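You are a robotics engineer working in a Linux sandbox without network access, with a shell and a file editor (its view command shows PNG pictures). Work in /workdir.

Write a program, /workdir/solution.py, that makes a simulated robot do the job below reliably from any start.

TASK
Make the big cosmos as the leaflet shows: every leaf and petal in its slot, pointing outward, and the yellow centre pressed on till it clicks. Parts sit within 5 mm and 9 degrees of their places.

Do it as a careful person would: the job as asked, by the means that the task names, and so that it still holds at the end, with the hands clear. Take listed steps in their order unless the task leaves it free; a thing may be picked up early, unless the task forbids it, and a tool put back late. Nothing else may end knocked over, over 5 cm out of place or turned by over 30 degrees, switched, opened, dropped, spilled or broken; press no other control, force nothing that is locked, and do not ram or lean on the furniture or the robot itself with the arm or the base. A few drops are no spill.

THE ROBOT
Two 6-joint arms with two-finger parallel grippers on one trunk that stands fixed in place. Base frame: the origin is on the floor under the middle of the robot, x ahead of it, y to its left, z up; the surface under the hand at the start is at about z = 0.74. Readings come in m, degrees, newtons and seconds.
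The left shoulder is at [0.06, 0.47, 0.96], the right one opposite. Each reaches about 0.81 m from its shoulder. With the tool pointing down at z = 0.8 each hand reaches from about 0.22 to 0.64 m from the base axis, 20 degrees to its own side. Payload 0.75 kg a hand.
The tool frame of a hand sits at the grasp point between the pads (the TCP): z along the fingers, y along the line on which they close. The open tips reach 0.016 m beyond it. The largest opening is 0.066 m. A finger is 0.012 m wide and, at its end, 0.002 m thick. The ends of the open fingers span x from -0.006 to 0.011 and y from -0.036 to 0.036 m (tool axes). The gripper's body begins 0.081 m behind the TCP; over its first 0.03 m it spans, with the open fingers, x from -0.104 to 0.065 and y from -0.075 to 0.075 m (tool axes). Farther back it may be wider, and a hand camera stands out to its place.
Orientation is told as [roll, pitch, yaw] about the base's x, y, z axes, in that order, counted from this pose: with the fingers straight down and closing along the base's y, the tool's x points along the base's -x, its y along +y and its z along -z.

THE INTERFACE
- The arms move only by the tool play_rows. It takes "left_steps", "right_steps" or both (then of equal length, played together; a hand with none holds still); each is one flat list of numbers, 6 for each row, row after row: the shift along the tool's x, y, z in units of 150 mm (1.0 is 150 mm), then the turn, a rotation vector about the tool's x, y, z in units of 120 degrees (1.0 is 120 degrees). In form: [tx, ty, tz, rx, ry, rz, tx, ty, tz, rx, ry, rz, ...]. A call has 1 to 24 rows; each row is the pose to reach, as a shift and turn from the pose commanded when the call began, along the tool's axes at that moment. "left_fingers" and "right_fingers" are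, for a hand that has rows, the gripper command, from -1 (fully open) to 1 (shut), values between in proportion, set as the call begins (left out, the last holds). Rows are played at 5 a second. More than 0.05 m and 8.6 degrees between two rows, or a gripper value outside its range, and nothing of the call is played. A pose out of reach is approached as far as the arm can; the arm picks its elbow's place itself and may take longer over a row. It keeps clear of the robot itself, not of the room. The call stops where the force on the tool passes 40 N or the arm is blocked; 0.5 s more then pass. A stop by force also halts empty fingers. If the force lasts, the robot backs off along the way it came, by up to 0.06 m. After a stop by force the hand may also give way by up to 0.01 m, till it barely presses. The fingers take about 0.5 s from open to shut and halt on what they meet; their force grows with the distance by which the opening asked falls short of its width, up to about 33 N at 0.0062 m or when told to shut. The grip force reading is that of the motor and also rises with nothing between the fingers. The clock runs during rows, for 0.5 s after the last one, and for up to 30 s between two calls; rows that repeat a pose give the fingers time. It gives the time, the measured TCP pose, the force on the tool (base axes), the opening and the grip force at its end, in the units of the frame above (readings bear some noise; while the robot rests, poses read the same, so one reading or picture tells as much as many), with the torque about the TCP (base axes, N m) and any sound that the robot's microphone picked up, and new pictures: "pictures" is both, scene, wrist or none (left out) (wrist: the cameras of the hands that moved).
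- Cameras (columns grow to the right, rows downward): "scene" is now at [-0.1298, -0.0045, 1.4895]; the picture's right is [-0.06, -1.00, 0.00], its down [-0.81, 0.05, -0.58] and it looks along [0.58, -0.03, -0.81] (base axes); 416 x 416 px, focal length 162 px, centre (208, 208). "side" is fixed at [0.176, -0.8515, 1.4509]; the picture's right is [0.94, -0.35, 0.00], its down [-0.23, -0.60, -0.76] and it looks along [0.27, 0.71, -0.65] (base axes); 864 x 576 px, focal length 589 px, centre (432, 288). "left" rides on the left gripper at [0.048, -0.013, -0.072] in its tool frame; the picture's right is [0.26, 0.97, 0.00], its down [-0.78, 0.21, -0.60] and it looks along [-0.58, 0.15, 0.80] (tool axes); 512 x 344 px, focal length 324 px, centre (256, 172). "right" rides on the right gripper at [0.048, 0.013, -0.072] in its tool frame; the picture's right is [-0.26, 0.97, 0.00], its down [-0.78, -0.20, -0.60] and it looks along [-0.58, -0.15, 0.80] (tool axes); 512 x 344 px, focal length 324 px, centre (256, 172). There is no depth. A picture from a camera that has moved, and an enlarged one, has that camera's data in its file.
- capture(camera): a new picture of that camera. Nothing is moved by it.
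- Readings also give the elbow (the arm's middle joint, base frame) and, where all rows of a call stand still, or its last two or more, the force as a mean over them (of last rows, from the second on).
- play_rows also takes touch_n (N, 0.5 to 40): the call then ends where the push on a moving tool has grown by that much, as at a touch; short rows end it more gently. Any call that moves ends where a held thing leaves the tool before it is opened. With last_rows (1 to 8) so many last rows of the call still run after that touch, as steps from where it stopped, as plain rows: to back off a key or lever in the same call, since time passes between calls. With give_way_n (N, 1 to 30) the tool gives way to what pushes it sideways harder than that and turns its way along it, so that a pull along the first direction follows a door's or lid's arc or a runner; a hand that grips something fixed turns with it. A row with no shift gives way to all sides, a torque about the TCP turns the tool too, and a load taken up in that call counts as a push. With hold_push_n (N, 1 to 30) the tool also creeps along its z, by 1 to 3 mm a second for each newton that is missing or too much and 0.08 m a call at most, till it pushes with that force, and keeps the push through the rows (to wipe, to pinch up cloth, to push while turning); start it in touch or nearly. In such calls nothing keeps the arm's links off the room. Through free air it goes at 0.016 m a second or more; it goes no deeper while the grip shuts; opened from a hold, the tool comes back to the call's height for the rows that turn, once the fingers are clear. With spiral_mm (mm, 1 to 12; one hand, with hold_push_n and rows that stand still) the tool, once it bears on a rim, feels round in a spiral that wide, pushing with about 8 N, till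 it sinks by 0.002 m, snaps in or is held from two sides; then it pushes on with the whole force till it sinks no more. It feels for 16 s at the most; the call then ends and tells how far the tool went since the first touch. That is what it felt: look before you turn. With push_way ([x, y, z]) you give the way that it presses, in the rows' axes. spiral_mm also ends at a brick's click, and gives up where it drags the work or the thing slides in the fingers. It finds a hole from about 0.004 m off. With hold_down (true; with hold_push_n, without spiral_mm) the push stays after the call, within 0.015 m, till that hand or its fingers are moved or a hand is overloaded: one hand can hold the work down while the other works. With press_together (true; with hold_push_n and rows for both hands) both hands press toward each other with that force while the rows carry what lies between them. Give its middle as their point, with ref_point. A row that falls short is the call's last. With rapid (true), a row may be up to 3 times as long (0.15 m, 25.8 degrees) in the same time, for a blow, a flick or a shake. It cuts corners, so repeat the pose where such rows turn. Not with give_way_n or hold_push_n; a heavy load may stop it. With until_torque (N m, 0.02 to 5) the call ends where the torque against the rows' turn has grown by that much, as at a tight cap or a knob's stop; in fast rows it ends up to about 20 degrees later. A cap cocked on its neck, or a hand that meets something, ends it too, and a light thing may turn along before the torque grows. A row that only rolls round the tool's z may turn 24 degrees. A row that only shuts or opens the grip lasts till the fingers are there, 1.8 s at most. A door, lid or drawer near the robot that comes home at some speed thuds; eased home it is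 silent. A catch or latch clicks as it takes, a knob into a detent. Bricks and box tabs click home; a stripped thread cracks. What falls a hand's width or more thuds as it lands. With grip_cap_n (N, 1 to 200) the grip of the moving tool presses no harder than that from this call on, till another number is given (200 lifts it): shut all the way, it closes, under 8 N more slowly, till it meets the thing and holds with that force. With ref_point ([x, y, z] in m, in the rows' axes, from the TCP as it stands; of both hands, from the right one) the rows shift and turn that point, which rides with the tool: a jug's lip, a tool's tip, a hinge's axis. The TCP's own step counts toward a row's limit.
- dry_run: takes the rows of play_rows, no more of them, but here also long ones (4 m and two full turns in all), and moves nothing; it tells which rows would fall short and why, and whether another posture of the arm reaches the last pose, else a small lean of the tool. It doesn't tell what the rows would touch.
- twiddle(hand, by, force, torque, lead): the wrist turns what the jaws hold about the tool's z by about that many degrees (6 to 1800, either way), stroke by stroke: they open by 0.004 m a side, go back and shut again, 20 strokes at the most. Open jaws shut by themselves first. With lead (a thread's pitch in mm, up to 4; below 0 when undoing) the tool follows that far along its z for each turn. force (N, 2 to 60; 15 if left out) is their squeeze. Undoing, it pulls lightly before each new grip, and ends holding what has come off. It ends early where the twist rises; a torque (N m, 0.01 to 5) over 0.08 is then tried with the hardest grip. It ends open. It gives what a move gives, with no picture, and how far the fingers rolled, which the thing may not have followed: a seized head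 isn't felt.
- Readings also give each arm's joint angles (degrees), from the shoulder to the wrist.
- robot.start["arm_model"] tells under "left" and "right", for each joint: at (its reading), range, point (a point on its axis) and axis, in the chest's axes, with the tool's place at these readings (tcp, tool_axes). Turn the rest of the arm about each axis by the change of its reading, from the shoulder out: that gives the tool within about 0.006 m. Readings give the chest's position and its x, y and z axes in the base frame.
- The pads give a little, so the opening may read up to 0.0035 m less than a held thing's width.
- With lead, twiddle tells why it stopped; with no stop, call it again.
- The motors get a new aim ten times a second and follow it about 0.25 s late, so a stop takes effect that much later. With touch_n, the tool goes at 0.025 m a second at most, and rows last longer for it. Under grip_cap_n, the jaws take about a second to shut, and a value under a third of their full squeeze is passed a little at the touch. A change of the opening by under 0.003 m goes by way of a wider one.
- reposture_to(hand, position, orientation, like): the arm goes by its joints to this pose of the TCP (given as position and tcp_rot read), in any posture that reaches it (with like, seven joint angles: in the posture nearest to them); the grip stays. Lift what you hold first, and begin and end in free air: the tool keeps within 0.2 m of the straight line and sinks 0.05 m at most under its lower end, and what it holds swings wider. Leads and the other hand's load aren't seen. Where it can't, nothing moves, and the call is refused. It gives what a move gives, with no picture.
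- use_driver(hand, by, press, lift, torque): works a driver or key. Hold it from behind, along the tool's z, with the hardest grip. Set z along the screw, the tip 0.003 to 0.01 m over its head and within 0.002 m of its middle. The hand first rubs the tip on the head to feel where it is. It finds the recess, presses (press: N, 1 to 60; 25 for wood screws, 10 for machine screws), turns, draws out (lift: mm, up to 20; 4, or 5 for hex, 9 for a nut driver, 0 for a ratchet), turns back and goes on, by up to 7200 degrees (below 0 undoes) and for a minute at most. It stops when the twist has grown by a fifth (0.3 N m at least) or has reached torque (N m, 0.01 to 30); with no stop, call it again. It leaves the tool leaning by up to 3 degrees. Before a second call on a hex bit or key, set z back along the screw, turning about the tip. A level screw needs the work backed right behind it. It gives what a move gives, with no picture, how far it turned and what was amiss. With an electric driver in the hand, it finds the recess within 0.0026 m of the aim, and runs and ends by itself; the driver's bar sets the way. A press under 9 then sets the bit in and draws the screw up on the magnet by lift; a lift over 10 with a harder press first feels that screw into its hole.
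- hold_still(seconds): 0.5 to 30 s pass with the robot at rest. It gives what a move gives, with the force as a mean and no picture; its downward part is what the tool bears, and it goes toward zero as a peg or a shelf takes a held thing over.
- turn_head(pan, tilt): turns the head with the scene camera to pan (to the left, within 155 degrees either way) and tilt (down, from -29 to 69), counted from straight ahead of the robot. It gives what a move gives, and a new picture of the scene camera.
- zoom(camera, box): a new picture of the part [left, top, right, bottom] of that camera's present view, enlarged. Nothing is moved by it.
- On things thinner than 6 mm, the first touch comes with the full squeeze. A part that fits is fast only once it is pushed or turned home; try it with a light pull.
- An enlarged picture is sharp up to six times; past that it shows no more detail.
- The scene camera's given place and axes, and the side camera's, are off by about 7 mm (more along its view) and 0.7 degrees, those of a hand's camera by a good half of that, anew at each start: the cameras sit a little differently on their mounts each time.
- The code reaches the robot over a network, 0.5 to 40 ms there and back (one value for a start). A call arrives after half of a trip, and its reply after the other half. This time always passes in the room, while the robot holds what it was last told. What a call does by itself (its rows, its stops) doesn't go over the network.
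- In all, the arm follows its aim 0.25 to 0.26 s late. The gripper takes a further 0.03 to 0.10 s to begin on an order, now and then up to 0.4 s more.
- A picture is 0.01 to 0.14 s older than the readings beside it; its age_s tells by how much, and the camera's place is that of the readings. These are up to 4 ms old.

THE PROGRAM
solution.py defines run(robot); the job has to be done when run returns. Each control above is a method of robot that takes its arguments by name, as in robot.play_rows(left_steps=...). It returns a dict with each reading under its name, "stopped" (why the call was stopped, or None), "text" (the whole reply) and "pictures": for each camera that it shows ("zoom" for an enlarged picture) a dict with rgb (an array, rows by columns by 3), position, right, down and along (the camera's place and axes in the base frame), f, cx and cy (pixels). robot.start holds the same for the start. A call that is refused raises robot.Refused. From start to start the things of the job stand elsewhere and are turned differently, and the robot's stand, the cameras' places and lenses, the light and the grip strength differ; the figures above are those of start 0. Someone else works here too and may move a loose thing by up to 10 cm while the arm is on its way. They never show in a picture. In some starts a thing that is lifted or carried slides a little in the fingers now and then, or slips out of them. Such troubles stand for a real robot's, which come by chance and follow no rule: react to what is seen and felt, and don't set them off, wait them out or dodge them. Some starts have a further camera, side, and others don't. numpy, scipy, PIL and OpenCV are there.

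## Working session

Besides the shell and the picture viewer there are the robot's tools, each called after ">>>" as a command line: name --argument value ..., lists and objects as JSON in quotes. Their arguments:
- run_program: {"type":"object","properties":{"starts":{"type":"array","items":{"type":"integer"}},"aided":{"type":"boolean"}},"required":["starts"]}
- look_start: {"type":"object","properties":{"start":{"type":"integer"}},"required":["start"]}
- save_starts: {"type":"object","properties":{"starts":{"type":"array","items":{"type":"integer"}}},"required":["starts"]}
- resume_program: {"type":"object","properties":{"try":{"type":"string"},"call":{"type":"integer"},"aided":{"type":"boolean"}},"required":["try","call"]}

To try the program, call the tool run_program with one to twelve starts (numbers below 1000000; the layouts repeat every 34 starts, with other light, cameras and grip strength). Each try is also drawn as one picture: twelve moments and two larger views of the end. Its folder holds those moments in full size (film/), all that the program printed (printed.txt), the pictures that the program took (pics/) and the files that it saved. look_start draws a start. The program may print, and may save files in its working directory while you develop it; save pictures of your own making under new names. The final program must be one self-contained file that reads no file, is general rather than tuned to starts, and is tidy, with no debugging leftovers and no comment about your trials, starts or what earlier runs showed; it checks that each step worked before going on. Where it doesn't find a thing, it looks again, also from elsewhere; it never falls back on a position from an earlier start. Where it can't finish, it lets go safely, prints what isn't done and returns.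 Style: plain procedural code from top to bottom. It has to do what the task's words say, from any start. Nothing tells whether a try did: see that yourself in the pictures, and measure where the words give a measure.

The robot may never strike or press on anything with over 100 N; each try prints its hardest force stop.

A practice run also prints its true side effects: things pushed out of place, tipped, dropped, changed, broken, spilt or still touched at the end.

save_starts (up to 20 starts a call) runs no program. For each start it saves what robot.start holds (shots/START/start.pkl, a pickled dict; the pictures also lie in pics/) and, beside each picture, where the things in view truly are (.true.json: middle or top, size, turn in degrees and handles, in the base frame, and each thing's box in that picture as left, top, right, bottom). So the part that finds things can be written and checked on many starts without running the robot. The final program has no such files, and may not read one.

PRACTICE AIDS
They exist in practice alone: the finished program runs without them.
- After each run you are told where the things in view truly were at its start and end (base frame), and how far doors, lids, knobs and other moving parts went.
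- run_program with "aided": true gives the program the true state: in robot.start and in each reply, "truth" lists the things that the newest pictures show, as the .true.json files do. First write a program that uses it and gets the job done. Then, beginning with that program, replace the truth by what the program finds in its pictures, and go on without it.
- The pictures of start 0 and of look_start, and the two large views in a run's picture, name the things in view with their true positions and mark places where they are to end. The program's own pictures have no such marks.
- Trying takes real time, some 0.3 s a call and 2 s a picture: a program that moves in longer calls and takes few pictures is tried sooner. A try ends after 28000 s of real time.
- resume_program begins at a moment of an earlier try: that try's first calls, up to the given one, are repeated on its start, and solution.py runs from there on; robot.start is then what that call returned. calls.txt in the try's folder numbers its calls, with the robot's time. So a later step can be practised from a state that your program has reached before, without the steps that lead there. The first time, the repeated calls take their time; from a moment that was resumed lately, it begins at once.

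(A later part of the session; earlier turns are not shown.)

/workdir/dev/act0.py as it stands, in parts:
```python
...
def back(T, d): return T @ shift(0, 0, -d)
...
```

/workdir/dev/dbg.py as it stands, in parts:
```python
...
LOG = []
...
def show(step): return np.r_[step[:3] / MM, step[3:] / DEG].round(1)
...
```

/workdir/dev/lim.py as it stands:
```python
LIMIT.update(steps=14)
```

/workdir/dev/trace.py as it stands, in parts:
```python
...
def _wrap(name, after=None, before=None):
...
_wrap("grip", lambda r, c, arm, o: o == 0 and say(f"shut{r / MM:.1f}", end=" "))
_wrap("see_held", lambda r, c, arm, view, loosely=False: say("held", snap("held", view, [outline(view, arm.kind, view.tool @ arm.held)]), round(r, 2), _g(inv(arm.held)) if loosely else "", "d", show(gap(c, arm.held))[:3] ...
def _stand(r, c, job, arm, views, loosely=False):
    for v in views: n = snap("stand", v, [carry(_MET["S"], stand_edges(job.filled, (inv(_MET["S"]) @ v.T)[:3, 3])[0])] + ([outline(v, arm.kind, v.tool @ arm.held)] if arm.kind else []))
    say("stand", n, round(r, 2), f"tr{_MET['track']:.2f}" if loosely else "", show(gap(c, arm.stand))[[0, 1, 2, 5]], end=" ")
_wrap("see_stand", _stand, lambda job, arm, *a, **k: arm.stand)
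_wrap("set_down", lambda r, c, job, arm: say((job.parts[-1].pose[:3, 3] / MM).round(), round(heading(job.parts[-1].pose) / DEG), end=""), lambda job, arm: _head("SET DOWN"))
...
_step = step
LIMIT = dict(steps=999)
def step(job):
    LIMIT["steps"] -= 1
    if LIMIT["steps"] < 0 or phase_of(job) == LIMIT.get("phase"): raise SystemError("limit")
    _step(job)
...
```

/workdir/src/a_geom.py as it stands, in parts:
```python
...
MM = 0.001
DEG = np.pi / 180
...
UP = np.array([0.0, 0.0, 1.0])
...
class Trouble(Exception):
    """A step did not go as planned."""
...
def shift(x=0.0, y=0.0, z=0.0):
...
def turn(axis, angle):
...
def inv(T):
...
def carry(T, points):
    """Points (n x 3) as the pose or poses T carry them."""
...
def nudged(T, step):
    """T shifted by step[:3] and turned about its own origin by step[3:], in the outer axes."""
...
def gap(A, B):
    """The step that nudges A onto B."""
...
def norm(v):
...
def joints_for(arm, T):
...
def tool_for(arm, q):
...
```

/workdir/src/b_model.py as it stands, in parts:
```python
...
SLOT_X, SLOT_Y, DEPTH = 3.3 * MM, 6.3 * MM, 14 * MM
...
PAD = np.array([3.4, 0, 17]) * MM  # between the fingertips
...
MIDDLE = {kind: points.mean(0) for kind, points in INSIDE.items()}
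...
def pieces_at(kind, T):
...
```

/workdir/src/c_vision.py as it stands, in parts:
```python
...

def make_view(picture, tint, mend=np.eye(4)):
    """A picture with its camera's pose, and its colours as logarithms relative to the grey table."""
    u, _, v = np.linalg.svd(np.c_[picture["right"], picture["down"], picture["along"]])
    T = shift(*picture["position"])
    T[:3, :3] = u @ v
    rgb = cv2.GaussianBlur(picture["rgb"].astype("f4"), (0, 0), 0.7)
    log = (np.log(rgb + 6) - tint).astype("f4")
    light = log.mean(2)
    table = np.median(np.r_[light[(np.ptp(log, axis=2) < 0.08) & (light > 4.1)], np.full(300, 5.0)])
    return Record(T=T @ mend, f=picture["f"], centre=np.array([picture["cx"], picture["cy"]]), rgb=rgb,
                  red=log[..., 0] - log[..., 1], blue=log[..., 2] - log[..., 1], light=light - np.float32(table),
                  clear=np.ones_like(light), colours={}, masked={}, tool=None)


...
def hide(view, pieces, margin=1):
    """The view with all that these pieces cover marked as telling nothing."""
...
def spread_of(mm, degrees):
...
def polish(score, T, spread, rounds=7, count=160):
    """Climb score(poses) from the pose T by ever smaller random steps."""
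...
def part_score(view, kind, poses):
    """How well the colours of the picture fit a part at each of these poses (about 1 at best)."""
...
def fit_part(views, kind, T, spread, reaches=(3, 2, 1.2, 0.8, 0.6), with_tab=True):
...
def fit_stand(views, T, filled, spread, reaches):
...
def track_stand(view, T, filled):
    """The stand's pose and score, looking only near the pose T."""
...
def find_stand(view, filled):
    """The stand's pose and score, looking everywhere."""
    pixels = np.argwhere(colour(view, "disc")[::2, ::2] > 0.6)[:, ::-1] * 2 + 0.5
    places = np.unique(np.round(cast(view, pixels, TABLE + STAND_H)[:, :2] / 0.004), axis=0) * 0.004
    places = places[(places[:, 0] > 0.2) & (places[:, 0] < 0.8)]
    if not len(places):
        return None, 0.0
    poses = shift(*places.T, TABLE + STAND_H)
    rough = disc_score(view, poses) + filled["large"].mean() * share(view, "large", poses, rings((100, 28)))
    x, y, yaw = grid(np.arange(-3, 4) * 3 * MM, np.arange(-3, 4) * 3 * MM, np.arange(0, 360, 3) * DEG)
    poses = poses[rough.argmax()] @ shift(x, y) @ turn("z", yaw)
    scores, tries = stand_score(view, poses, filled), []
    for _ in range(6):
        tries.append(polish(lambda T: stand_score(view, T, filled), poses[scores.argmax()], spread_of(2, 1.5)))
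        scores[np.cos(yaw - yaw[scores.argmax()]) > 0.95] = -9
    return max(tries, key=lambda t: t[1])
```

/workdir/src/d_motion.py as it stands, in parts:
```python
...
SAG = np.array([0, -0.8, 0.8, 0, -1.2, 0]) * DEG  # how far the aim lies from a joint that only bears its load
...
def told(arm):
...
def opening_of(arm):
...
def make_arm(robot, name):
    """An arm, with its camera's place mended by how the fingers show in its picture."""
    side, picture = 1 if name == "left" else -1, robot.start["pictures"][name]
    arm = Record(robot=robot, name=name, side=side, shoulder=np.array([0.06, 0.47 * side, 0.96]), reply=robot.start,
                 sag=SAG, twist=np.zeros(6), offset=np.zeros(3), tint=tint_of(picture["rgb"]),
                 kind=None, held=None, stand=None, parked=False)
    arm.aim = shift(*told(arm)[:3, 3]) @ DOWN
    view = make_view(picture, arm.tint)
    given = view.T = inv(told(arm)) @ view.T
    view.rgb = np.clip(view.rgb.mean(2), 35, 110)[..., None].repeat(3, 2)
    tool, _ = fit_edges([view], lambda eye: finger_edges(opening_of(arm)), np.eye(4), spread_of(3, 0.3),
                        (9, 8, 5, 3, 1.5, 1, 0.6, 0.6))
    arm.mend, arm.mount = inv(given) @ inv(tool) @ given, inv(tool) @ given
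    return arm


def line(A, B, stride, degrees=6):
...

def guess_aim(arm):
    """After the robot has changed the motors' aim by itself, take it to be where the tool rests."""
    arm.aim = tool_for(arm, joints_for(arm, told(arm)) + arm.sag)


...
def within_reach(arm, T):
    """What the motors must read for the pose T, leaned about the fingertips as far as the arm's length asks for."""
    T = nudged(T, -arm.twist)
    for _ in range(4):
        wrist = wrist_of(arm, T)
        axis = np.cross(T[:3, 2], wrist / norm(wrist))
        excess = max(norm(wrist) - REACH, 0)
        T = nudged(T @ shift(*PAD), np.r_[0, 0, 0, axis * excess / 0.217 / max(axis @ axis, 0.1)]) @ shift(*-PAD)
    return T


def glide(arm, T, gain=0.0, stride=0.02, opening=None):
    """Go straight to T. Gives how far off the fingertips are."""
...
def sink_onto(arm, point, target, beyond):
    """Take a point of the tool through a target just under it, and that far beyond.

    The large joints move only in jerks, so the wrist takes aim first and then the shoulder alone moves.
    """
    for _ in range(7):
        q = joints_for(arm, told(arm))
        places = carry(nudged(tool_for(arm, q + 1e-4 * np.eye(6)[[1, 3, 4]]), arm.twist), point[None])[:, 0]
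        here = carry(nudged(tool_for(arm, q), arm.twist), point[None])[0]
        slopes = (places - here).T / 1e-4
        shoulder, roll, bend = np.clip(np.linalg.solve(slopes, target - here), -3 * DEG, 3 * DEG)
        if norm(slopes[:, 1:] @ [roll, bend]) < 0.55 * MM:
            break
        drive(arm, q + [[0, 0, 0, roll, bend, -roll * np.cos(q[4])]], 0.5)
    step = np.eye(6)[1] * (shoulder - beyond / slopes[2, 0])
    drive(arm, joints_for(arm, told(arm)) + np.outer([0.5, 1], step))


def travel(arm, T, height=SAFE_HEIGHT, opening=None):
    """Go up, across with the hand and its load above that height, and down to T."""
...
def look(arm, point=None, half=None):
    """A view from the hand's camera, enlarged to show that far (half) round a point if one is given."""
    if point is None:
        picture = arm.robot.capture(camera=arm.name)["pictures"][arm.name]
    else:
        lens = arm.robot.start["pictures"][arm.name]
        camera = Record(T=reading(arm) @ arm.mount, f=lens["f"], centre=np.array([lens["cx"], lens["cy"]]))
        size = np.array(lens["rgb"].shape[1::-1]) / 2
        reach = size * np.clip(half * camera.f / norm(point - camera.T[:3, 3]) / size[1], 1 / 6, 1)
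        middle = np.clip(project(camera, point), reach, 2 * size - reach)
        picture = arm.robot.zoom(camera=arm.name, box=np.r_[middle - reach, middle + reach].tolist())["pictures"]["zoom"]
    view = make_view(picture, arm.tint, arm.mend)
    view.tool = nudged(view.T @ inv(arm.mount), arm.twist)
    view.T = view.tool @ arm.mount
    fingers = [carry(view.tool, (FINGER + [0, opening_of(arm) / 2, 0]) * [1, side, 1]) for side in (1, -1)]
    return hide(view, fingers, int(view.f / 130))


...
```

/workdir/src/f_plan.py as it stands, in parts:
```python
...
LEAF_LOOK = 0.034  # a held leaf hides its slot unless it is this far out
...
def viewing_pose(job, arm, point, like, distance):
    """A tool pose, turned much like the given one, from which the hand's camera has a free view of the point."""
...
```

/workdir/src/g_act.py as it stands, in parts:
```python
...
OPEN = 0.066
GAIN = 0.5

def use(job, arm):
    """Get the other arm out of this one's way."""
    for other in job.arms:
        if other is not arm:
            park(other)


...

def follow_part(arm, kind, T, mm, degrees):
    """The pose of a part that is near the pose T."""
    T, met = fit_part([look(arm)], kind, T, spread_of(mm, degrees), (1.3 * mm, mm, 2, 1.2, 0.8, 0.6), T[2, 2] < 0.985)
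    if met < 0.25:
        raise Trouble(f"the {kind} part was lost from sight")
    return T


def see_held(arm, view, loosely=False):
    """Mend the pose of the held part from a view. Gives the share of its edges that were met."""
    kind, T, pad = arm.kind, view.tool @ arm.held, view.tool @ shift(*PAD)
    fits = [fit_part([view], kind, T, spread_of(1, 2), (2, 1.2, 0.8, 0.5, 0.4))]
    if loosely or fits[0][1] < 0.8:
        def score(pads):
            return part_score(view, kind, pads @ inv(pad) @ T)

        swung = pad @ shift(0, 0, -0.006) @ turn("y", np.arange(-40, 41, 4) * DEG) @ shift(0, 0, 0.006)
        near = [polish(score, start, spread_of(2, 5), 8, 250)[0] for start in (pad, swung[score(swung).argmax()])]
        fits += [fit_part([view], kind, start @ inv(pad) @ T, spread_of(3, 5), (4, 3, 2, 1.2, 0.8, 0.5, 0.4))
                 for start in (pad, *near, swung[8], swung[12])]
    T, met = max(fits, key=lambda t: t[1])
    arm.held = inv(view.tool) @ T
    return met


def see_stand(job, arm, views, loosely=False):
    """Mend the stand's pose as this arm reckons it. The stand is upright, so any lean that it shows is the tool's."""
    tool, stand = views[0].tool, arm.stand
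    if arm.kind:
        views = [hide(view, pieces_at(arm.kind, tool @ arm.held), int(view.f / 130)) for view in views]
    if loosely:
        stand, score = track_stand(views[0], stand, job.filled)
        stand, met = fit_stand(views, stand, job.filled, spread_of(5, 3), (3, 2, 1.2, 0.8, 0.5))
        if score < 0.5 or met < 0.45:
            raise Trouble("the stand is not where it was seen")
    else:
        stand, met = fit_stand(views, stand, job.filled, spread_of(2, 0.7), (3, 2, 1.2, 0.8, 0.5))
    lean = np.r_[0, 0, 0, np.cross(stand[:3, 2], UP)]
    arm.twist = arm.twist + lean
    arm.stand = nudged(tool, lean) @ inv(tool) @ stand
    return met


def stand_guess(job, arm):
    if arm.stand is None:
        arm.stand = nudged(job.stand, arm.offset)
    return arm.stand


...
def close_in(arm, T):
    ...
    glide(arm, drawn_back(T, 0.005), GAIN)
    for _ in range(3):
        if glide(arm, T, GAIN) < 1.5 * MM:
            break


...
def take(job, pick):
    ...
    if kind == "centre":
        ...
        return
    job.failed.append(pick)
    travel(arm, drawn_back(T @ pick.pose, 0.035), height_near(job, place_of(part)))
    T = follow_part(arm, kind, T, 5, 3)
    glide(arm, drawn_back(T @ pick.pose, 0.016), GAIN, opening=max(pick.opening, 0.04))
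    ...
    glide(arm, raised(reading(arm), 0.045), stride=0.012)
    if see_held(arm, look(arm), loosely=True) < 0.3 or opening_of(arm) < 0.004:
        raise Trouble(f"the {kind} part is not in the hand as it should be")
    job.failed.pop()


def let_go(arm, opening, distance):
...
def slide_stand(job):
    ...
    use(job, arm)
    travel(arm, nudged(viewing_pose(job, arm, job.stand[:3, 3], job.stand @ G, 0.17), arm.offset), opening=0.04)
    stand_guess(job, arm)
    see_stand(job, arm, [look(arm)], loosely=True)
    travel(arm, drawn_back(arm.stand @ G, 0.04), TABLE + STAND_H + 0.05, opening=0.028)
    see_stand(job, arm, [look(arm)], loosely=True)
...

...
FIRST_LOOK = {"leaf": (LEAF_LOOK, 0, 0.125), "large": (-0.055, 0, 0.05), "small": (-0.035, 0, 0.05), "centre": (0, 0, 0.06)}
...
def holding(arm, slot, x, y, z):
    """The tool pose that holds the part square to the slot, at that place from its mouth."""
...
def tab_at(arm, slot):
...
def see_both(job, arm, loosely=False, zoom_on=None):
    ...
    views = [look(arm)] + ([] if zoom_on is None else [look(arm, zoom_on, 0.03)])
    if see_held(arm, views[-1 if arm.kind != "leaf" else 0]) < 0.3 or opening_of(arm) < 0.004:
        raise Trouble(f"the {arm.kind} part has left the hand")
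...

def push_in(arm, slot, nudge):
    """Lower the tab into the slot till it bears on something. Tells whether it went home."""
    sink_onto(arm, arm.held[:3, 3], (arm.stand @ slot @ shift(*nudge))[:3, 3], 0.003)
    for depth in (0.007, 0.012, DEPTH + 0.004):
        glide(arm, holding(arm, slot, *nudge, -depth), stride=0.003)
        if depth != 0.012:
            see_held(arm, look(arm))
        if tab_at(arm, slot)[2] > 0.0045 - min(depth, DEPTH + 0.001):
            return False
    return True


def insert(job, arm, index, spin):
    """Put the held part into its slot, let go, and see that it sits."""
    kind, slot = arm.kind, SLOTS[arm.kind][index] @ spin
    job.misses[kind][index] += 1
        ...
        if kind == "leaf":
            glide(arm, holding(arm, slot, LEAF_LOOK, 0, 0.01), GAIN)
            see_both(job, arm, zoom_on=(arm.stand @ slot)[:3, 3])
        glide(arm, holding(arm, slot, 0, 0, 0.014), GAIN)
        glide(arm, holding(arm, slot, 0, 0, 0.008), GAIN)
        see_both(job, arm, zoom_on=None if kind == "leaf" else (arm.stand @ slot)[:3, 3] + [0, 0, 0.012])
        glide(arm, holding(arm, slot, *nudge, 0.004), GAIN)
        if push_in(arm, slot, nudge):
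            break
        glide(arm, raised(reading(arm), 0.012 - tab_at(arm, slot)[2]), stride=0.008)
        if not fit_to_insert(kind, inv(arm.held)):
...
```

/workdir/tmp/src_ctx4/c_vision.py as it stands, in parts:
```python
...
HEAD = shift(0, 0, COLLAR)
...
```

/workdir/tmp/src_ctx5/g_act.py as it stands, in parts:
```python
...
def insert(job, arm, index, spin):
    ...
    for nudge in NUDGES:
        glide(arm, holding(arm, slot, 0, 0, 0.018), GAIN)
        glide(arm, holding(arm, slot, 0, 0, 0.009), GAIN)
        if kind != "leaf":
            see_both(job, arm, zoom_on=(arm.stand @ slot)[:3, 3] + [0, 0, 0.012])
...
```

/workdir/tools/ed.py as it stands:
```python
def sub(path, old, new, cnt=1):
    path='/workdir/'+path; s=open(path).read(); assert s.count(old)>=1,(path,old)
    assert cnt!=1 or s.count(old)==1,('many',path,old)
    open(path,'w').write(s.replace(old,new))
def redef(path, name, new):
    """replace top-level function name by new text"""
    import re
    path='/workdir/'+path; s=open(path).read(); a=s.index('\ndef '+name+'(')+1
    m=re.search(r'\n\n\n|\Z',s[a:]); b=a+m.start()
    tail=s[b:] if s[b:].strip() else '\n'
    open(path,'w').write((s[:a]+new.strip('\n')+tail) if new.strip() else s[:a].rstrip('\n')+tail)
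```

```bash
cd /workdir; python - <<'EOF'
import sys; sys.path.insert(0,'tools')
from ed import *
d='src/d_motion.py'; g='src/g_act.py'
redef(d,'reading','''
def twisted(arm, T, sign=1):
    """The pose T turned about the TCP by what the wrist's joints are off, or back."""
    out = tool_for(arm, joints_for(arm, T) + sign * arm.twist)
    out[..., :3, 3] = T[..., :3, 3]
    return out


def reading(arm):
    return twisted(arm, told(arm))
''')
redef(d,'guess_aim','''
def find_aim(arm):
    """After the robot has changed the motors' aim by itself, take it to be where the tool rests."""
    arm.aim = tool_for(arm, joints_for(arm, told(arm)) + arm.sag * (not arm.reply["stopped"]))
''')
redef(d,'play','''
def play(arm, aims, opening=None):
    """Aim the motors at these poses in turn. Any stop is trouble."""
    fingers = {} if opening is None else {arm.name + "_fingers": float(np.clip(1 - opening / 0.033, -1, 1))}
    arm.parked = False
    while aims:
        aims = [row for A, B in zip([arm.aim, *aims], aims) for row in line(A, B, 0.049, 8.5)]
        rows = [gap(np.eye(4), inv(arm.aim) @ T) / np.repeat([0.15, 120 * DEG], 3) for T in aims[:24]]
        arm.reply = arm.robot.play_rows(**{arm.name + "_steps": np.ravel(rows).tolist()}, **fingers)
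        arm.aim, aims = aims[len(rows) - 1], aims[24:]
        if arm.reply["stopped"] or "out of reach" in arm.reply["text"]:
            find_aim(arm)
        if arm.reply["stopped"]:
            raise Trouble(f"the {arm.name} arm was stopped: {arm.reply['stopped']}")
''')
sub(g,'guess_aim','find_aim')
sub(d,'    T = nudged(T, -arm.twist)\n','    T = twisted(arm, T, -1)\n')
sub(d,'carry(nudged(tool_for(arm, q + 1e-4 * np.eye(6)[[1, 3, 4]]), arm.twist), point[None])','carry(twisted(arm, tool_for(arm, q + 1e-4 * np.eye(6)[[1, 3, 4]])), point[None])')
sub(d,'carry(nudged(tool_for(arm, q), arm.twist), point[None])','carry(twisted(arm, tool_for(arm, q)), point[None])')
sub(d,'view.tool = nudged(view.T @ inv(arm.mount), arm.twist)','view.tool = reading(arm)')
sub(d,'sag=SAG, twist=np.zeros(6),','sag=SAG, twist=np.zeros(6), tuned=False,')
sub(d,'''    arm.mend, arm.mount = inv(given) @ inv(tool) @ given, inv(tool) @ given
''','''    arm.mount = inv(tool) @ given
''')
sub(d,'make_view(picture, arm.tint, arm.mend)','make_view(picture, arm.tint)')
sub('src/c_vision.py','def make_view(picture, tint, mend=np.eye(4)):','def make_view(picture, tint):')
sub('src/c_vision.py','T=T @ mend,','T=T,')
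sub(d,'np.clip(np.linalg.solve(slopes, target - here), -3 * DEG, 3 * DEG)','np.clip(np.linalg.solve(slopes, target - here), -4 * DEG, 4 * DEG)')
sub(d,'for _ in range(7):','for _ in range(6):')
sub(d,'< 0.55 * MM','< 0.6 * MM')

redef(g,'follow_part','''
def follow_part(arm, kind, T, mm, degrees):
    """The pose of a part that is near the pose T."""
    view, pivot = look(arm), shift(*MIDDLE[kind])
    near = polish(lambda poses: part_score(view, kind, poses @ inv(pivot)), T @ pivot, spread_of(mm, degrees / 2), 8, 250)
    T, met = max((fit_part([view], kind, start, spread_of(mm, degrees), (4, 3, 2, 1.2, 0.8, 0.6), T[2, 2] < 0.985)
                  for start in (T, near[0] @ inv(pivot))), key=lambda t: t[1])
    if met < 0.45:
        raise Trouble(f"the {kind} part was lost from sight")
    return T
''')
redef(g,'see_held','''
def see_held(arm, view, loosely=False, with_tab=True):
    """Mend the pose of the held part from a view. Gives the share of its edges that were met."""
    def score(steps):
        return part_score(view, kind, pad @ steps @ inv(pad) @ T)

    def fit(start, freedom, reaches):
        found, met = fit_part([view], kind, start, freedom * play_room, reaches, with_tab)
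        return found, met, met - 0.01 * norm(gap(T @ HEAD, found @ HEAD) / spread_of(1, 2))

    kind, T, pad = arm.kind, view.tool @ arm.held, view.tool @ shift(*PAD) @ shift(0, 0, -0.005)
    play_room = spread_of(1, 2) if kind in ("leaf", "centre") else spread_of((1, 0.3, 1), (0.6, 2, 0.6))
    fits = [fit(T, 1, (2, 1.2, 0.8, 0.5, 0.4))]
    if loosely or fits[0][1] < 0.75:
        swung = turn("y", np.arange(-40, 41, 4) * DEG)
        near = [polish(score, start, 2.5 * play_room, 8, 250)[0] for start in (swung[10], swung[score(swung).argmax()])]
        fits += [fit(pad @ start @ inv(pad) @ T, 2.5, (4, 3, 2, 1.2, 0.8, 0.5, 0.4)) for start in (*near, *swung[8:13:2])]
    T, met, _ = max(fits, key=lambda t: t[2])
    arm.held = inv(view.tool) @ T
    return met
''')
redef(g,'see_stand','''
def see_stand(job, arm, views, loosely=False):
    """Mend the stand's pose as this arm reckons it. Any lean that it shows tells what the wrist's joints are off."""
    tool, fresh, stand = views[0].tool, arm.stand is None, stand_for(job, arm)
    if arm.kind:
        views = [hide(view, pieces_at(arm.kind, tool @ arm.held), int(view.f / 130)) for view in views]
    if loosely:
        stand, score = track_stand(views[0], stand, job.filled)
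        stand, met = fit_stand(views, stand, job.filled, spread_of(5, 3), (3, 2, 1.2, 0.8, 0.5))
        if score < 0.5 or met < 0.6 or norm(gap(job.stand, stand) / spread_of(35, 12)) > 1:
            raise Trouble("the stand is not where it was seen")
    else:
        stand, met = fit_stand(views, stand, job.filled, spread_of(2, 0.4), (3, 2, 1.2, 0.8, 0.5))
    q = joints_for(arm, told(arm))
    axes = np.array([gap(tool_for(arm, q), tool_for(arm, q + step))[3:] / 1e-4 for step in 1e-4 * np.eye(6)[3:]])
    error = gap(stand, job.stand)[3:] * [0, 0, fresh * (0.5 if arm.tuned else 1)] + np.cross(stand[:3, 2], UP)
    change = np.linalg.solve(axes @ axes.T + 0.02 * np.eye(3), axes @ error)
    arm.twist = np.clip(arm.twist + np.r_[0, 0, 0, change], -7 * DEG, 7 * DEG)
    arm.stand = reading(arm) @ inv(tool) @ stand
    if not arm.tuned:
        arm.tuned, arm.offset = True, gap(job.stand, arm.stand)[:3]
    return met
''')
redef(g,'stand_guess','''
def stand_for(job, arm):
    return nudged(job.stand, arm.offset) if arm.stand is None else arm.stand


def visit_stand(job, arm, like):
    """Have a look at the stand with an empty hand."""
    travel(arm, nudged(viewing_pose(job, arm, job.stand[:3, 3], like, 0.18), arm.offset), opening=OPEN)
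    see_stand(job, arm, [look(arm)], loosely=True)
''')
sub(g,'''    travel(arm, nudged(viewing_pose(job, arm, job.stand[:3, 3], job.stand @ G, 0.17), arm.offset), opening=0.04)
    stand_guess(job, arm)
    see_stand(job, arm, [look(arm)], loosely=True)
''','''    visit_stand(job, arm, job.stand @ G)
''')
sub(g,'''    use(job, arm)
    view_from''','''    use(job, arm)
    if not arm.tuned:
        visit_stand(job, arm, reading(arm))
    job.failed.append(pick)
    view_from''')
sub(g,'''        return
    job.failed.append(pick)
''','''        job.failed.pop()
        return
''')
sub(g,'T = follow_part(arm, kind, T, 5, 3)','T = follow_part(arm, kind, T, 6, 3)')
sub(g,'''        if glide(arm, T, GAIN) < 1.5 * MM:
            break
''','''        if (missing := glide(arm, T, GAIN)) < 1.5 * MM:
            break
    if missing > 4 * MM:
        raise Trouble(f"something is in the {arm.name} hand's way")
''')
sub(g,'''    stand_guess(job, arm)
    travel(arm, holding(arm, slot, *FIRST_LOOK[kind]))''','''    travel(arm, stand_for(job, arm) @ slot @ shift(*FIRST_LOOK[kind]) @ inv(arm.held))''')
sub(g,'if see_held(arm, views[-1 if arm.kind != "leaf" else 0]) < 0.3','if see_held(arm, views[-1 if arm.kind != "leaf" else 0]) < 0.4')
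sub(g,'if see_held(arm, look(arm), loosely=True) < 0.3','if see_held(arm, look(arm), loosely=True) < 0.4')
redef(g,'push_in','''
def push_in(arm, slot, nudge):
    """Lower the tab into the slot till it bears on something. Tells whether it went home."""
    held = arm.held
    sink_onto(arm, held[:3, 3], (arm.stand @ slot @ shift(*nudge))[:3, 3], 0.005)
    for depth, least in ((None, -0.009), (0.008, 0.002), (0.013, 0.006), (DEPTH + 0.006, DEPTH - 0.004)):
        if depth:
            glide(arm, holding(arm, slot, *nudge, -depth), stride=0.003)
        if arm.kind == "leaf" and depth != 0.013 or depth == DEPTH + 0.006:
            see_held(arm, look(arm), with_tab=False)
        swung = norm(gap(held, arm.held)[3:])
        if -tab_at(arm, slot)[2] < least or swung > (14 if depth else 4) * DEG:
            return False
    return True
''')
sub(g,'''            glide(arm, holding(arm, slot, LEAF_LOOK, 0, 0.01), GAIN)''','''            glide(arm, holding(arm, slot, LEAF_LOOK, 0, 0.012), GAIN)''')
sub(g,'''        glide(arm, holding(arm, slot, 0, 0, 0.014), GAIN)
        glide(arm, holding(arm, slot, 0, 0, 0.008), GAIN)
''','''        glide(arm, holding(arm, slot, 0, 0, 0.018), GAIN)
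        glide(arm, holding(arm, slot, 0, 0, 0.009), GAIN)
''')
sub(g,'''        glide(arm, holding(arm, slot, *nudge, 0.004), GAIN)
''','''        for _ in range(3):
            if norm(tab_at(arm, slot) - [0, 0, 0.009]) > 0.005:
                glide(arm, holding(arm, slot, 0, 0, 0.009), GAIN)
''')
sub(g,'0.012 - tab_at(arm, slot)[2]','0.014 - tab_at(arm, slot)[2]')

t='dev/trace.py'
sub(t,'''_wrap("see_held", lambda r, c, arm, view, loosely=False:''','''_wrap("see_held", lambda r, c, arm, view, loosely=False, with_tab=True:''')
sub(t,'''"d", show(gap(c, arm.held))[:3], end=" ")''','''"d", show(gap(c, arm.held))[[0, 1, 2, 4]], LOG[-1].update(prior=c, held=arm.held, kind=arm.kind, opening=opening_of(arm), tint=arm.tint) or "", end=" ")''')
sub(t,'''show(gap(c, arm.stand))[[0, 1, 2, 5]], end=" ")''','''show(gap(c, arm.stand))[[0, 1, 2, 5]], f"tw{arm.twist[3:] / DEG}" if loosely else "", end=" ")''')
sub(t,'lambda job, arm, *a, **k: arm.stand)','lambda job, arm, *a, **k: stand_for(job, arm))')
sub(t,'''LIMIT = dict(steps=999)''','''LIMIT = dict(steps=999, secs=1700)''')
sub(t,'''if LIMIT["steps"] < 0 or''','''if LIMIT["steps"] < 0 or time.time() - _T0 > LIMIT["secs"] or''')
EOF
echo 'LIMIT.update(secs=1200)' > dev/lim.py; ./mk.sh dev/trace.py dev/lim.py
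```

```text
(no output)
```

>>> run_program --starts '[0,1,2,3,5,6]' --aided true

```text
start 0: the program ran to its end; ended at 792 s after 616 calls; force stops 0; side effects: none; picture: runs/022_start0/film.png
truly, at the start (base frame, m): flower stand middle [0.524, 0.013, 0.816], turned -68.0 degrees; large petal middle [0.315, 0.1, 0.742], turned 3.0 degrees; large petal middle [0.337, 0.349, 0.749], turned -4.0 degrees; large petal middle [0.355, 0.258, 0.767], turned -4.0 degrees; large petal middle [0.35, 0.188, 0.767], turned -4.0 degrees; large petal middle [0.544, 0.373, 0.767], turned -11.0 degrees; large petal middle [0.531, 0.305, 0.767], turned -11.0 degrees; large petal middle [0.519, 0.236, 0.767], turned -11.0 degrees; large petal middle [0.506, 0.167, 0.767], turned -11.0 degrees; small petal middle [0.364, -0.033, 0.742], turned -122.0 degrees; small petal middle [0.606, -0.144, 0.742], turned -1.0 degrees; small petal middle [0.317, -0.189, 0.752], turned -5.0 degrees; small petal middle [0.34, -0.291, 0.772], turned 0.0 degrees; small petal middle [0.445, -0.173, 0.742], turned 81.0 degrees; crepe leaf middle [0.453, -0.274, 0.77], turned -1.0 degrees; crepe leaf middle [0.375, -0.478, 0.742], turned -61.0 degrees
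truly, at the end (base frame, m): flower stand middle [0.332, -0.013, 0.816], turned -174.0 degrees; large petal middle [0.388, 0.056, 0.872], turned 51.0 degrees; large petal middle [0.244, -0.022, 0.872], turned -174.0 degrees; large petal middle [0.322, 0.075, 0.872], turned 96.0 degrees; large petal middle [0.42, -0.003, 0.872], turned 6.0 degrees; large petal middle [0.277, -0.081, 0.872], turned -129.0 degrees; large petal middle [0.342, -0.1, 0.872], turned -84.0 degrees; large petal middle [0.263, 0.043, 0.872], turned 141.0 degrees; large petal middle [0.401, -0.068, 0.872], turned -39.0 degrees; small petal middle [0.316, -0.38, 0.752], turned 61.0 degrees; small petal middle [0.606, -0.144, 0.742], turned -1.0 degrees; small petal middle [0.317, -0.189, 0.752], turned -6.0 degrees; small petal middle [0.358, 0.031, 0.878], turned 60.0 degrees; small petal middle [0.445, -0.173, 0.742], turned 81.0 degrees; crepe leaf middle [0.426, 0.033, 0.781], turned 26.0 degrees; crepe leaf middle [0.231, 0.012, 0.781], turned 166.0 degrees

start 1: the program ran to its end; ended at 783 s after 567 calls; force stops 0; side effects: none; picture: runs/022_start1/film.png
truly, at the start (base frame, m): flower stand middle [0.445, 0.056, 0.816], turned 81.0 degrees; large petal middle [0.34, 0.436, 0.767], turned -1.0 degrees; large petal middle [0.338, 0.366, 0.767], turned -1.0 degrees; large petal middle [0.337, 0.296, 0.767], turned -1.0 degrees; large petal middle [0.335, 0.226, 0.767], turned -1.0 degrees; large petal middle [0.565, 0.51, 0.742], turned 93.0 degrees; large petal middle [0.525, 0.399, 0.742], turned -149.0 degrees; large petal middle [0.478, 0.294, 0.767], turned -1.0 degrees; large petal middle [0.483, 0.2, 0.752], turned -175.0 degrees; small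 petal middle [0.311, 0.135, 0.742], turned -13.0 degrees; small petal middle [0.34, -0.115, 0.752], turned 155.0 degrees; small petal middle [0.316, 0.046, 0.742], turned -56.0 degrees; small petal middle [0.608, -0.173, 0.742], turned 88.0 degrees; small petal middle [0.34, -0.373, 0.742], turned 51.0 degrees; crepe leaf middle [0.58, 0.01, 0.742], turned -94.0 degrees; crepe leaf middle [0.507, -0.411, 0.742], turned -123.0 degrees
truly, at the end (base frame, m): flower stand middle [0.382, 0.102, 0.816], turned 106.0 degrees; large petal middle [0.467, 0.126, 0.872], turned 16.0 degrees; large petal middle [0.343, 0.366, 0.764], turned -2.0 degrees; large petal middle [0.358, 0.187, 0.872], turned 106.0 degrees; large petal middle [0.305, 0.145, 0.872], turned 151.0 degrees; large petal middle [0.297, 0.078, 0.872], turned -164.0 degrees; large petal middle [0.459, 0.059, 0.872], turned -29.0 degrees; large petal middle [0.34, 0.025, 0.872], turned -119.0 degrees; large petal middle [0.407, 0.017, 0.872], turned -74.0 degrees; small petal middle [0.413, 0.45, 0.752], turned -61.0 degrees; small petal middle [0.34, -0.115, 0.752], turned 155.0 degrees; small petal middle [0.5, 0.492, 0.742], turned 90.0 degrees; small petal middle [0.608, -0.173, 0.742], turned 88.0 degrees; small petal middle [0.34, -0.373, 0.742], turned 51.0 degrees; crepe leaf middle [0.389, 0.206, 0.781], turned 86.0 degrees; crepe leaf middle [0.444, 0.018, 0.781], turned -54.0 degrees
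the stand is not where it was seen
the large part is not in the hand as it should be

start 2: the program ran to its end; ended at 796 s after 582 calls; force stops 0; side effects: cosmos small4 is still touched; picture: runs/022_start2/film.png
truly, at the start (base frame, m): flower stand middle [0.55, 0.044, 0.816], turned -150.0 degrees; large petal middle [0.354, 0.487, 0.752], turned -51.0 degrees; large petal middle [0.393, 0.356, 0.767], turned -2.0 degrees; large petal middle [0.39, 0.286, 0.767], turned -2.0 degrees; large petal middle [0.388, 0.216, 0.767], turned -2.0 degrees; large petal middle [0.492, 0.448, 0.742], turned 166.0 degrees; large petal middle [0.624, 0.376, 0.767], turned 0.0 degrees; large petal middle [0.624, 0.306, 0.767], turned 0.0 degrees; large petal middle [0.625, 0.236, 0.767], turned 0.0 degrees; small petal middle [0.348, 0.048, 0.742], turned -50.0 degrees; small petal middle [0.353, -0.179, 0.752], turned -48.0 degrees; small petal middle [0.486, -0.124, 0.742], turned -47.0 degrees; small petal middle [0.596, -0.386, 0.742], turned -5.0 degrees; small petal middle [0.395, -0.365, 0.752], turned 114.0 degrees; crepe leaf middle [0.526, -0.282, 0.752], turned 149.0 degrees; crepe leaf middle [0.631, -0.111, 0.742], turned 36.0 degrees
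truly, at the end (base frame, m): flower stand middle [0.466, 0.206, 0.816], turned -141.0 degrees; large petal middle [0.398, 0.15, 0.872], turned -141.0 degrees; large petal middle [0.378, 0.215, 0.872], turned 174.0 degrees; large petal middle [0.41, 0.274, 0.872], turned 129.0 degrees; large petal middle [0.554, 0.197, 0.872], turned -6.0 degrees; large petal middle [0.476, 0.294, 0.872], turned 84.0 degrees; large petal middle [0.535, 0.261, 0.872], turned 39.0 degrees; large petal middle [0.522, 0.137, 0.872], turned -51.0 degrees; large petal middle [0.458, 0.118, 0.872], turned -96.0 degrees; small petal middle [0.417, 0.218, 0.877], turned 165.0 degrees; small petal middle [0.356, -0.182, 0.752], turned -56.0 degrees; small petal middle [0.486, -0.124, 0.742], turned -47.0 degrees; small petal middle [0.596, -0.386, 0.742], turned -5.0 degrees; small petal middle [0.397, -0.365, 0.797], turned 114.0 degrees; crepe leaf middle [0.368, 0.171, 0.781], turned -161.0 degrees; crepe leaf middle [0.52, 0.295, 0.781], turned 59.0 degrees
the stand is not where it was seen
the large part is not in the hand as it should be

start 3: the program ran to its end; ended at 792 s after 625 calls; force stops 0; side effects: none; picture: runs/022_start3/film.png
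truly, at the start (base frame, m): flower stand middle [0.484, 0.022, 0.816], turned -89.0 degrees; large petal middle [0.336, 0.47, 0.742], turned 37.0 degrees; large petal middle [0.343, 0.31, 0.767], turned 3.0 degrees; large petal middle [0.347, 0.24, 0.767], turned 3.0 degrees; large petal middle [0.339, -0.019, 0.742], turned -113.0 degrees; large petal middle [0.597, 0.363, 0.742], turned 3.0 degrees; large petal middle [0.484, 0.32, 0.767], turned 0.0 degrees; large petal middle [0.484, 0.25, 0.767], turned 0.0 degrees; large petal middle [0.485, 0.157, 0.752], turned 172.0 degrees; small petal middle [0.298, -0.137, 0.752], turned -73.0 degrees; small petal middle [0.45, -0.11, 0.742], turned 13.0 degrees; small petal middle [0.619, -0.112, 0.742], turned -15.0 degrees; small petal middle [0.591, -0.208, 0.742], turned -55.0 degrees; small petal middle [0.554, -0.283, 0.742], turned 121.0 degrees; crepe leaf middle [0.451, -0.241, 0.77], turned -11.0 degrees; crepe leaf middle [0.563, -0.44, 0.742], turned -78.0 degrees
truly, at the end (base frame, m): flower stand middle [0.389, 0.07, 0.816], turned -151.0 degrees; large petal middle [0.466, 0.113, 0.872], turned 29.0 degrees; large petal middle [0.413, 0.155, 0.872], turned 74.0 degrees; large petal middle [0.364, -0.014, 0.872], turned -106.0 degrees; large petal middle [0.311, 0.028, 0.872], turned -151.0 degrees; large petal middle [0.432, -0.007, 0.872], turned -61.0 degrees; large petal middle [0.346, 0.148, 0.872], turned 119.0 degrees; large petal middle [0.474, 0.046, 0.872], turned -16.0 degrees; large petal middle [0.528, 0.054, 0.758], turned 165.0 degrees; small petal middle [0.298, -0.137, 0.752], turned -73.0 degrees; small petal middle [0.45, -0.11, 0.742], turned 13.0 degrees; small petal middle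 [0.619, -0.112, 0.742], turned -15.0 degrees; small petal middle [0.591, -0.208, 0.742], turned -55.0 degrees; small petal middle [0.554, -0.283, 0.742], turned 121.0 degrees; crepe leaf middle [0.286, 0.054, 0.781], turned -171.0 degrees; crepe leaf middle [0.457, 0.149, 0.781], turned 49.0 degrees
the large part does not sit well
no large part can be taken as things stand

start 5: the program crashed; ended at 501 s after 249 calls; force stops 0; side effects: none; picture: runs/022_start5/film.png
truly, at the start (base frame, m): flower stand middle [0.575, 0.113, 0.816], turned -24.0 degrees; large petal middle [0.377, 0.581, 0.752], turned -111.0 degrees; large petal middle [0.399, 0.45, 0.767], turned 1.0 degrees; large petal middle [0.347, 0.347, 0.752], turned 1.0 degrees; large petal middle [0.379, 0.239, 0.752], turned 106.0 degrees; large petal middle [0.663, 0.532, 0.742], turned 131.0 degrees; large petal middle [0.534, 0.47, 0.767], turned 0.0 degrees; large petal middle [0.534, 0.4, 0.767], turned 0.0 degrees; large petal middle [0.598, 0.284, 0.742], turned 2.0 degrees; small petal middle [0.35, 0.034, 0.745], turned 31.0 degrees; small petal middle [0.405, 0.133, 0.742], turned 1.0 degrees; small petal middle [0.392, -0.1, 0.772], turned 0.0 degrees; small petal middle [0.343, -0.289, 0.742], turned 176.0 degrees; small petal middle [0.69, -0.093, 0.742], turned -14.0 degrees; crepe leaf middle [0.46, -0.036, 0.742], turned -175.0 degrees; crepe leaf middle [0.514, -0.185, 0.77], turned 0.0 degrees
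truly, at the end (base frame, m): flower stand middle [0.518, 0.206, 0.816], turned -105.0 degrees; large petal middle [0.377, 0.581, 0.752], turned -111.0 degrees; large petal middle [0.399, 0.45, 0.767], turned 1.0 degrees; large petal middle [0.347, 0.347, 0.752], turned 1.0 degrees; large petal middle [0.379, 0.239, 0.752], turned 106.0 degrees; large petal middle [0.663, 0.532, 0.742], turned 131.0 degrees; large petal middle [0.534, 0.47, 0.767], turned 0.0 degrees; large petal middle [0.534, 0.4, 0.767], turned 0.0 degrees; large petal middle [0.606, 0.356, 0.742], turned 30.0 degrees; small petal middle [0.348, 0.035, 0.745], turned 30.0 degrees; small petal middle [0.365, 0.146, 0.742], turned 89.0 degrees; small petal middle [0.392, -0.094, 0.773], turned 1.0 degrees; small petal middle [0.343, -0.289, 0.742], turned 176.0 degrees; small petal middle [0.69, -0.093, 0.742], turned -14.0 degrees; crepe leaf middle [0.442, -0.024, 0.762], turned 143.0 degrees; crepe leaf middle [0.458, 0.121, 0.781], turned -125.0 degrees
the stand is not where it was seen
no leaf part can be taken as things stand
the leaf part was lost from sight
the leaf part was lost from sight
something is in the left hand's way
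the leaf part is not where it was seen
Traceback (most recent call last):
  File "solution.py", line 1758, in run
    try: _run(robot)
         ~~~~^^^^^^^
  File "solution.py", line 1657, in run
    step(job)
    ~~~~^^^^^
  File "solution.py", line 1756, in step
    _step(job)
    ~~~~~^^^^^
  File "solution.py", line 1641, in step
    pick = next_pick(job)
  File "solution.py", line 1296, in next_pick
    job.goal = choose_goal(job, True)
               ~~~~~~~~~~~^^^^^^^^^^^
  File "solution.py", line 1239, in choose_goal
    goals, costs = job.stand[None], goal_costs(job, job.stand[None], stuck) + 9 * must_move
                                    ~~~~~~~~~~^^^^^^^^^^^^^^^^^^^^^^^^^^^^^
  File "solution.py", line 1231, in goal_costs
    cost = phase_cost(job, kind, goals, ground)
  File "solution.py", line 1261, in phase_cost
    only, slots = (near & ~near[:, ::-1]).sum(0), (costs.min(-1) < 0.3).sum(-1)
                          ^^^^^^^^^^^^^^
TypeError: ufunc 'invert' not supported for the input types, and the inputs could not be safely coerced to any supported types according to the casting rule ''safe''

start 6: the program ran to its end; ended at 801 s after 460 calls; force stops 0; side effects: none; picture: runs/022_start6/film.png
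truly, at the start (base frame, m): flower stand middle [0.501, 0.092, 0.816], turned 144.0 degrees; large petal middle [0.335, 0.459, 0.752], turned -153.0 degrees; large petal middle [0.315, 0.141, 0.742], turned 154.0 degrees; large petal middle [0.344, 0.359, 0.767], turned 4.0 degrees; large petal middle [0.348, 0.289, 0.767], turned 4.0 degrees; large petal middle [0.551, 0.528, 0.752], turned -140.0 degrees; large petal middle [0.549, 0.399, 0.767], turned 8.0 degrees; large petal middle [0.559, 0.33, 0.767], turned 8.0 degrees; large petal middle [0.569, 0.26, 0.767], turned 8.0 degrees; small petal middle [0.326, -0.061, 0.772], turned 9.0 degrees; small petal middle [0.303, 0.04, 0.742], turned 168.0 degrees; small petal middle [0.347, -0.144, 0.752], turned 172.0 degrees; small petal middle [0.409, -0.353, 0.742], turned 99.0 degrees; small petal middle [0.559, -0.193, 0.742], turned -129.0 degrees; crepe leaf middle [0.677, -0.123, 0.742], turned -83.0 degrees; crepe leaf middle [0.312, -0.402, 0.742], turned -132.0 degrees
truly, at the end (base frame, m): flower stand middle [0.49, 0.139, 0.816], turned -110.0 degrees; large petal middle [0.571, 0.176, 0.872], turned 25.0 degrees; large petal middle [0.315, 0.141, 0.742], turned 154.0 degrees; large petal middle [0.344, 0.359, 0.767], turned 4.0 degrees; large petal middle [0.348, 0.289, 0.767], turned 4.0 degrees; large petal middle [0.549, 0.528, 0.752], turned -141.0 degrees; large petal middle [0.453, 0.22, 0.872], turned 115.0 degrees; large petal middle [0.528, 0.059, 0.872], turned -65.0 degrees; large petal middle [0.573, 0.109, 0.872], turned -20.0 degrees; small petal middle [0.326, -0.061, 0.772], turned 9.0 degrees; small petal middle [0.303, 0.04, 0.742], turned 168.0 degrees; small petal middle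 [0.347, -0.144, 0.752], turned 172.0 degrees; small petal middle [0.409, -0.353, 0.742], turned 99.0 degrees; small petal middle [0.559, -0.193, 0.742], turned -129.0 degrees; crepe leaf middle [0.491, 0.244, 0.781], turned 90.0 degrees; crepe leaf middle [0.423, 0.06, 0.781], turned -130.0 degrees
no leaf part can be taken as things stand
no leaf part can be taken as things stand
no leaf part can be taken as things stand
the leaf part was lost from sight
```

```bash
cd /workdir; python tools/brief.py 022
```

```text
022_start0 1245s/792 V S V rle I rle Ix lla d rsm d S V S V lla I lla Ixx d lla I lla I lla I lla I lla Ix lla I lla I rsm Ixxx .
022_start1 1224s/783 V rle?
   !the stand is not where it was seen  #1
   V S V rle I lle? lle d lle Ixx lsm d lla d lla? lsm d S V lla I lla I lla I lla Ix lla I lla d lla I lla d lla? lla I lla
   !the large part is not in the hand as it should be  #174
   V .
022_start2 1207s/796 V S V rle Ix rle d lle I lla d S V lla Ix lla I lla I lla I lla Ix lla I lla I
   !the stand is not where it was seen  #138
   V I lla
   !the large part is not in the hand as it should be  #152
   V lla I S V lsm I rsm .
022_start3 1208s/792 V rle Ixxxxx rle d lle Ixx lla d lla d S V lla I lla I
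   !the large part does not sit well  #123
  ~ V lla I lla I lla I lla I lla I
   !no large part can be taken as things stand  #185
   V S V lla I S V .
022_start5 752s/501 V S V rle?
   !the stand is not where it was seen  #4
   V S V rle I
   !no leaf part can be taken as things stand  #26
   V lla? lla d lsm d S V rle d lle?
   !the leaf part was lost from sight  #45
   V lle? lle?
   !the leaf part was lost from sight  #49
   V lle?
   !something is in the left hand's way  #54
   V rle?
   !the leaf part is not where it was seen  #56
   V .
line 1756, in step
    _step(job)
    ~~~~~^^^^^
  File "solution.py", line 1641, in step
    pick = next_pick(job)
  File "solution.py", line 1296, in next_pick
    job.goal = choose_goal(job, True)
               ~~~~~~~~~~~^^^^^^^^^^^
  File "solution.py", line 1239, in choose_goal
    goals, costs = job.stand[None], goal_costs(job, job.stand[None], stuck) + 9 * must_move
                                    ~~~~~~~~~~^^^^^^^^^^^^^^^^^^^^^^^^^^^^^
  File "solution.py", line 1231, in goal_costs
    cost = phase_cost(job, kind, goals, ground)
  File "solution.py", line 1261, in phase_cost
    only, slots = (near & ~near[:, ::-1]).sum(0), (costs.min(-1) < 0.3).sum(-1)
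                          ^^^^^^^^^^^^^^
TypeError: ufunc 'invert' not supported for the input types, and the inputs could not be safely coerced to any supported types according to the casting rule ''safe''


[752s/501] END 
022_start6 1211s/801 V S V S V rle d rle I
   !no leaf part can be taken as things stand  #28
   V S V
   !no leaf part can be taken as things stand  #33
   V S V
   !no leaf part can be taken as things stand  #38
   V S V rle? rle?
   !the leaf part was lost from sight  #45
   V rle? rle d lle I lla d lla d S V lla I lla I lla I lla I .
```

```bash
cd /workdir; ls; wc -l src/*.py; cat mk.sh; cat dev/lim.py; ls runs | tail -20
```

```text
__pycache__
dev
mk.sh
pics
runs
shots
solution.py
src
start0
tmp
tools
  124 src/a_geom.py
  149 src/b_model.py
  338 src/c_vision.py
  180 src/d_motion.py
  133 src/e_world.py
  374 src/f_plan.py
  309 src/g_act.py
   58 src/h_run.py
 1665 total
#!/bin/bash
# usage: mk.sh experiment.py : builds solution.py from src + debug helpers + experiment
cd /workdir; cat src/*.py dev/dbg.py "$@" > solution.py; python -m py_compile solution.py
LIMIT.update(secs=1200)
014_start0
015_start0
015_start1
016_start0
017_start0
018_start0
019_start0
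020_start0
020_start1
020_start2
020_start3
021_start1
021_start3
021_start5
022_start0
022_start1
022_start2
022_start3
022_start5
022_start6
```

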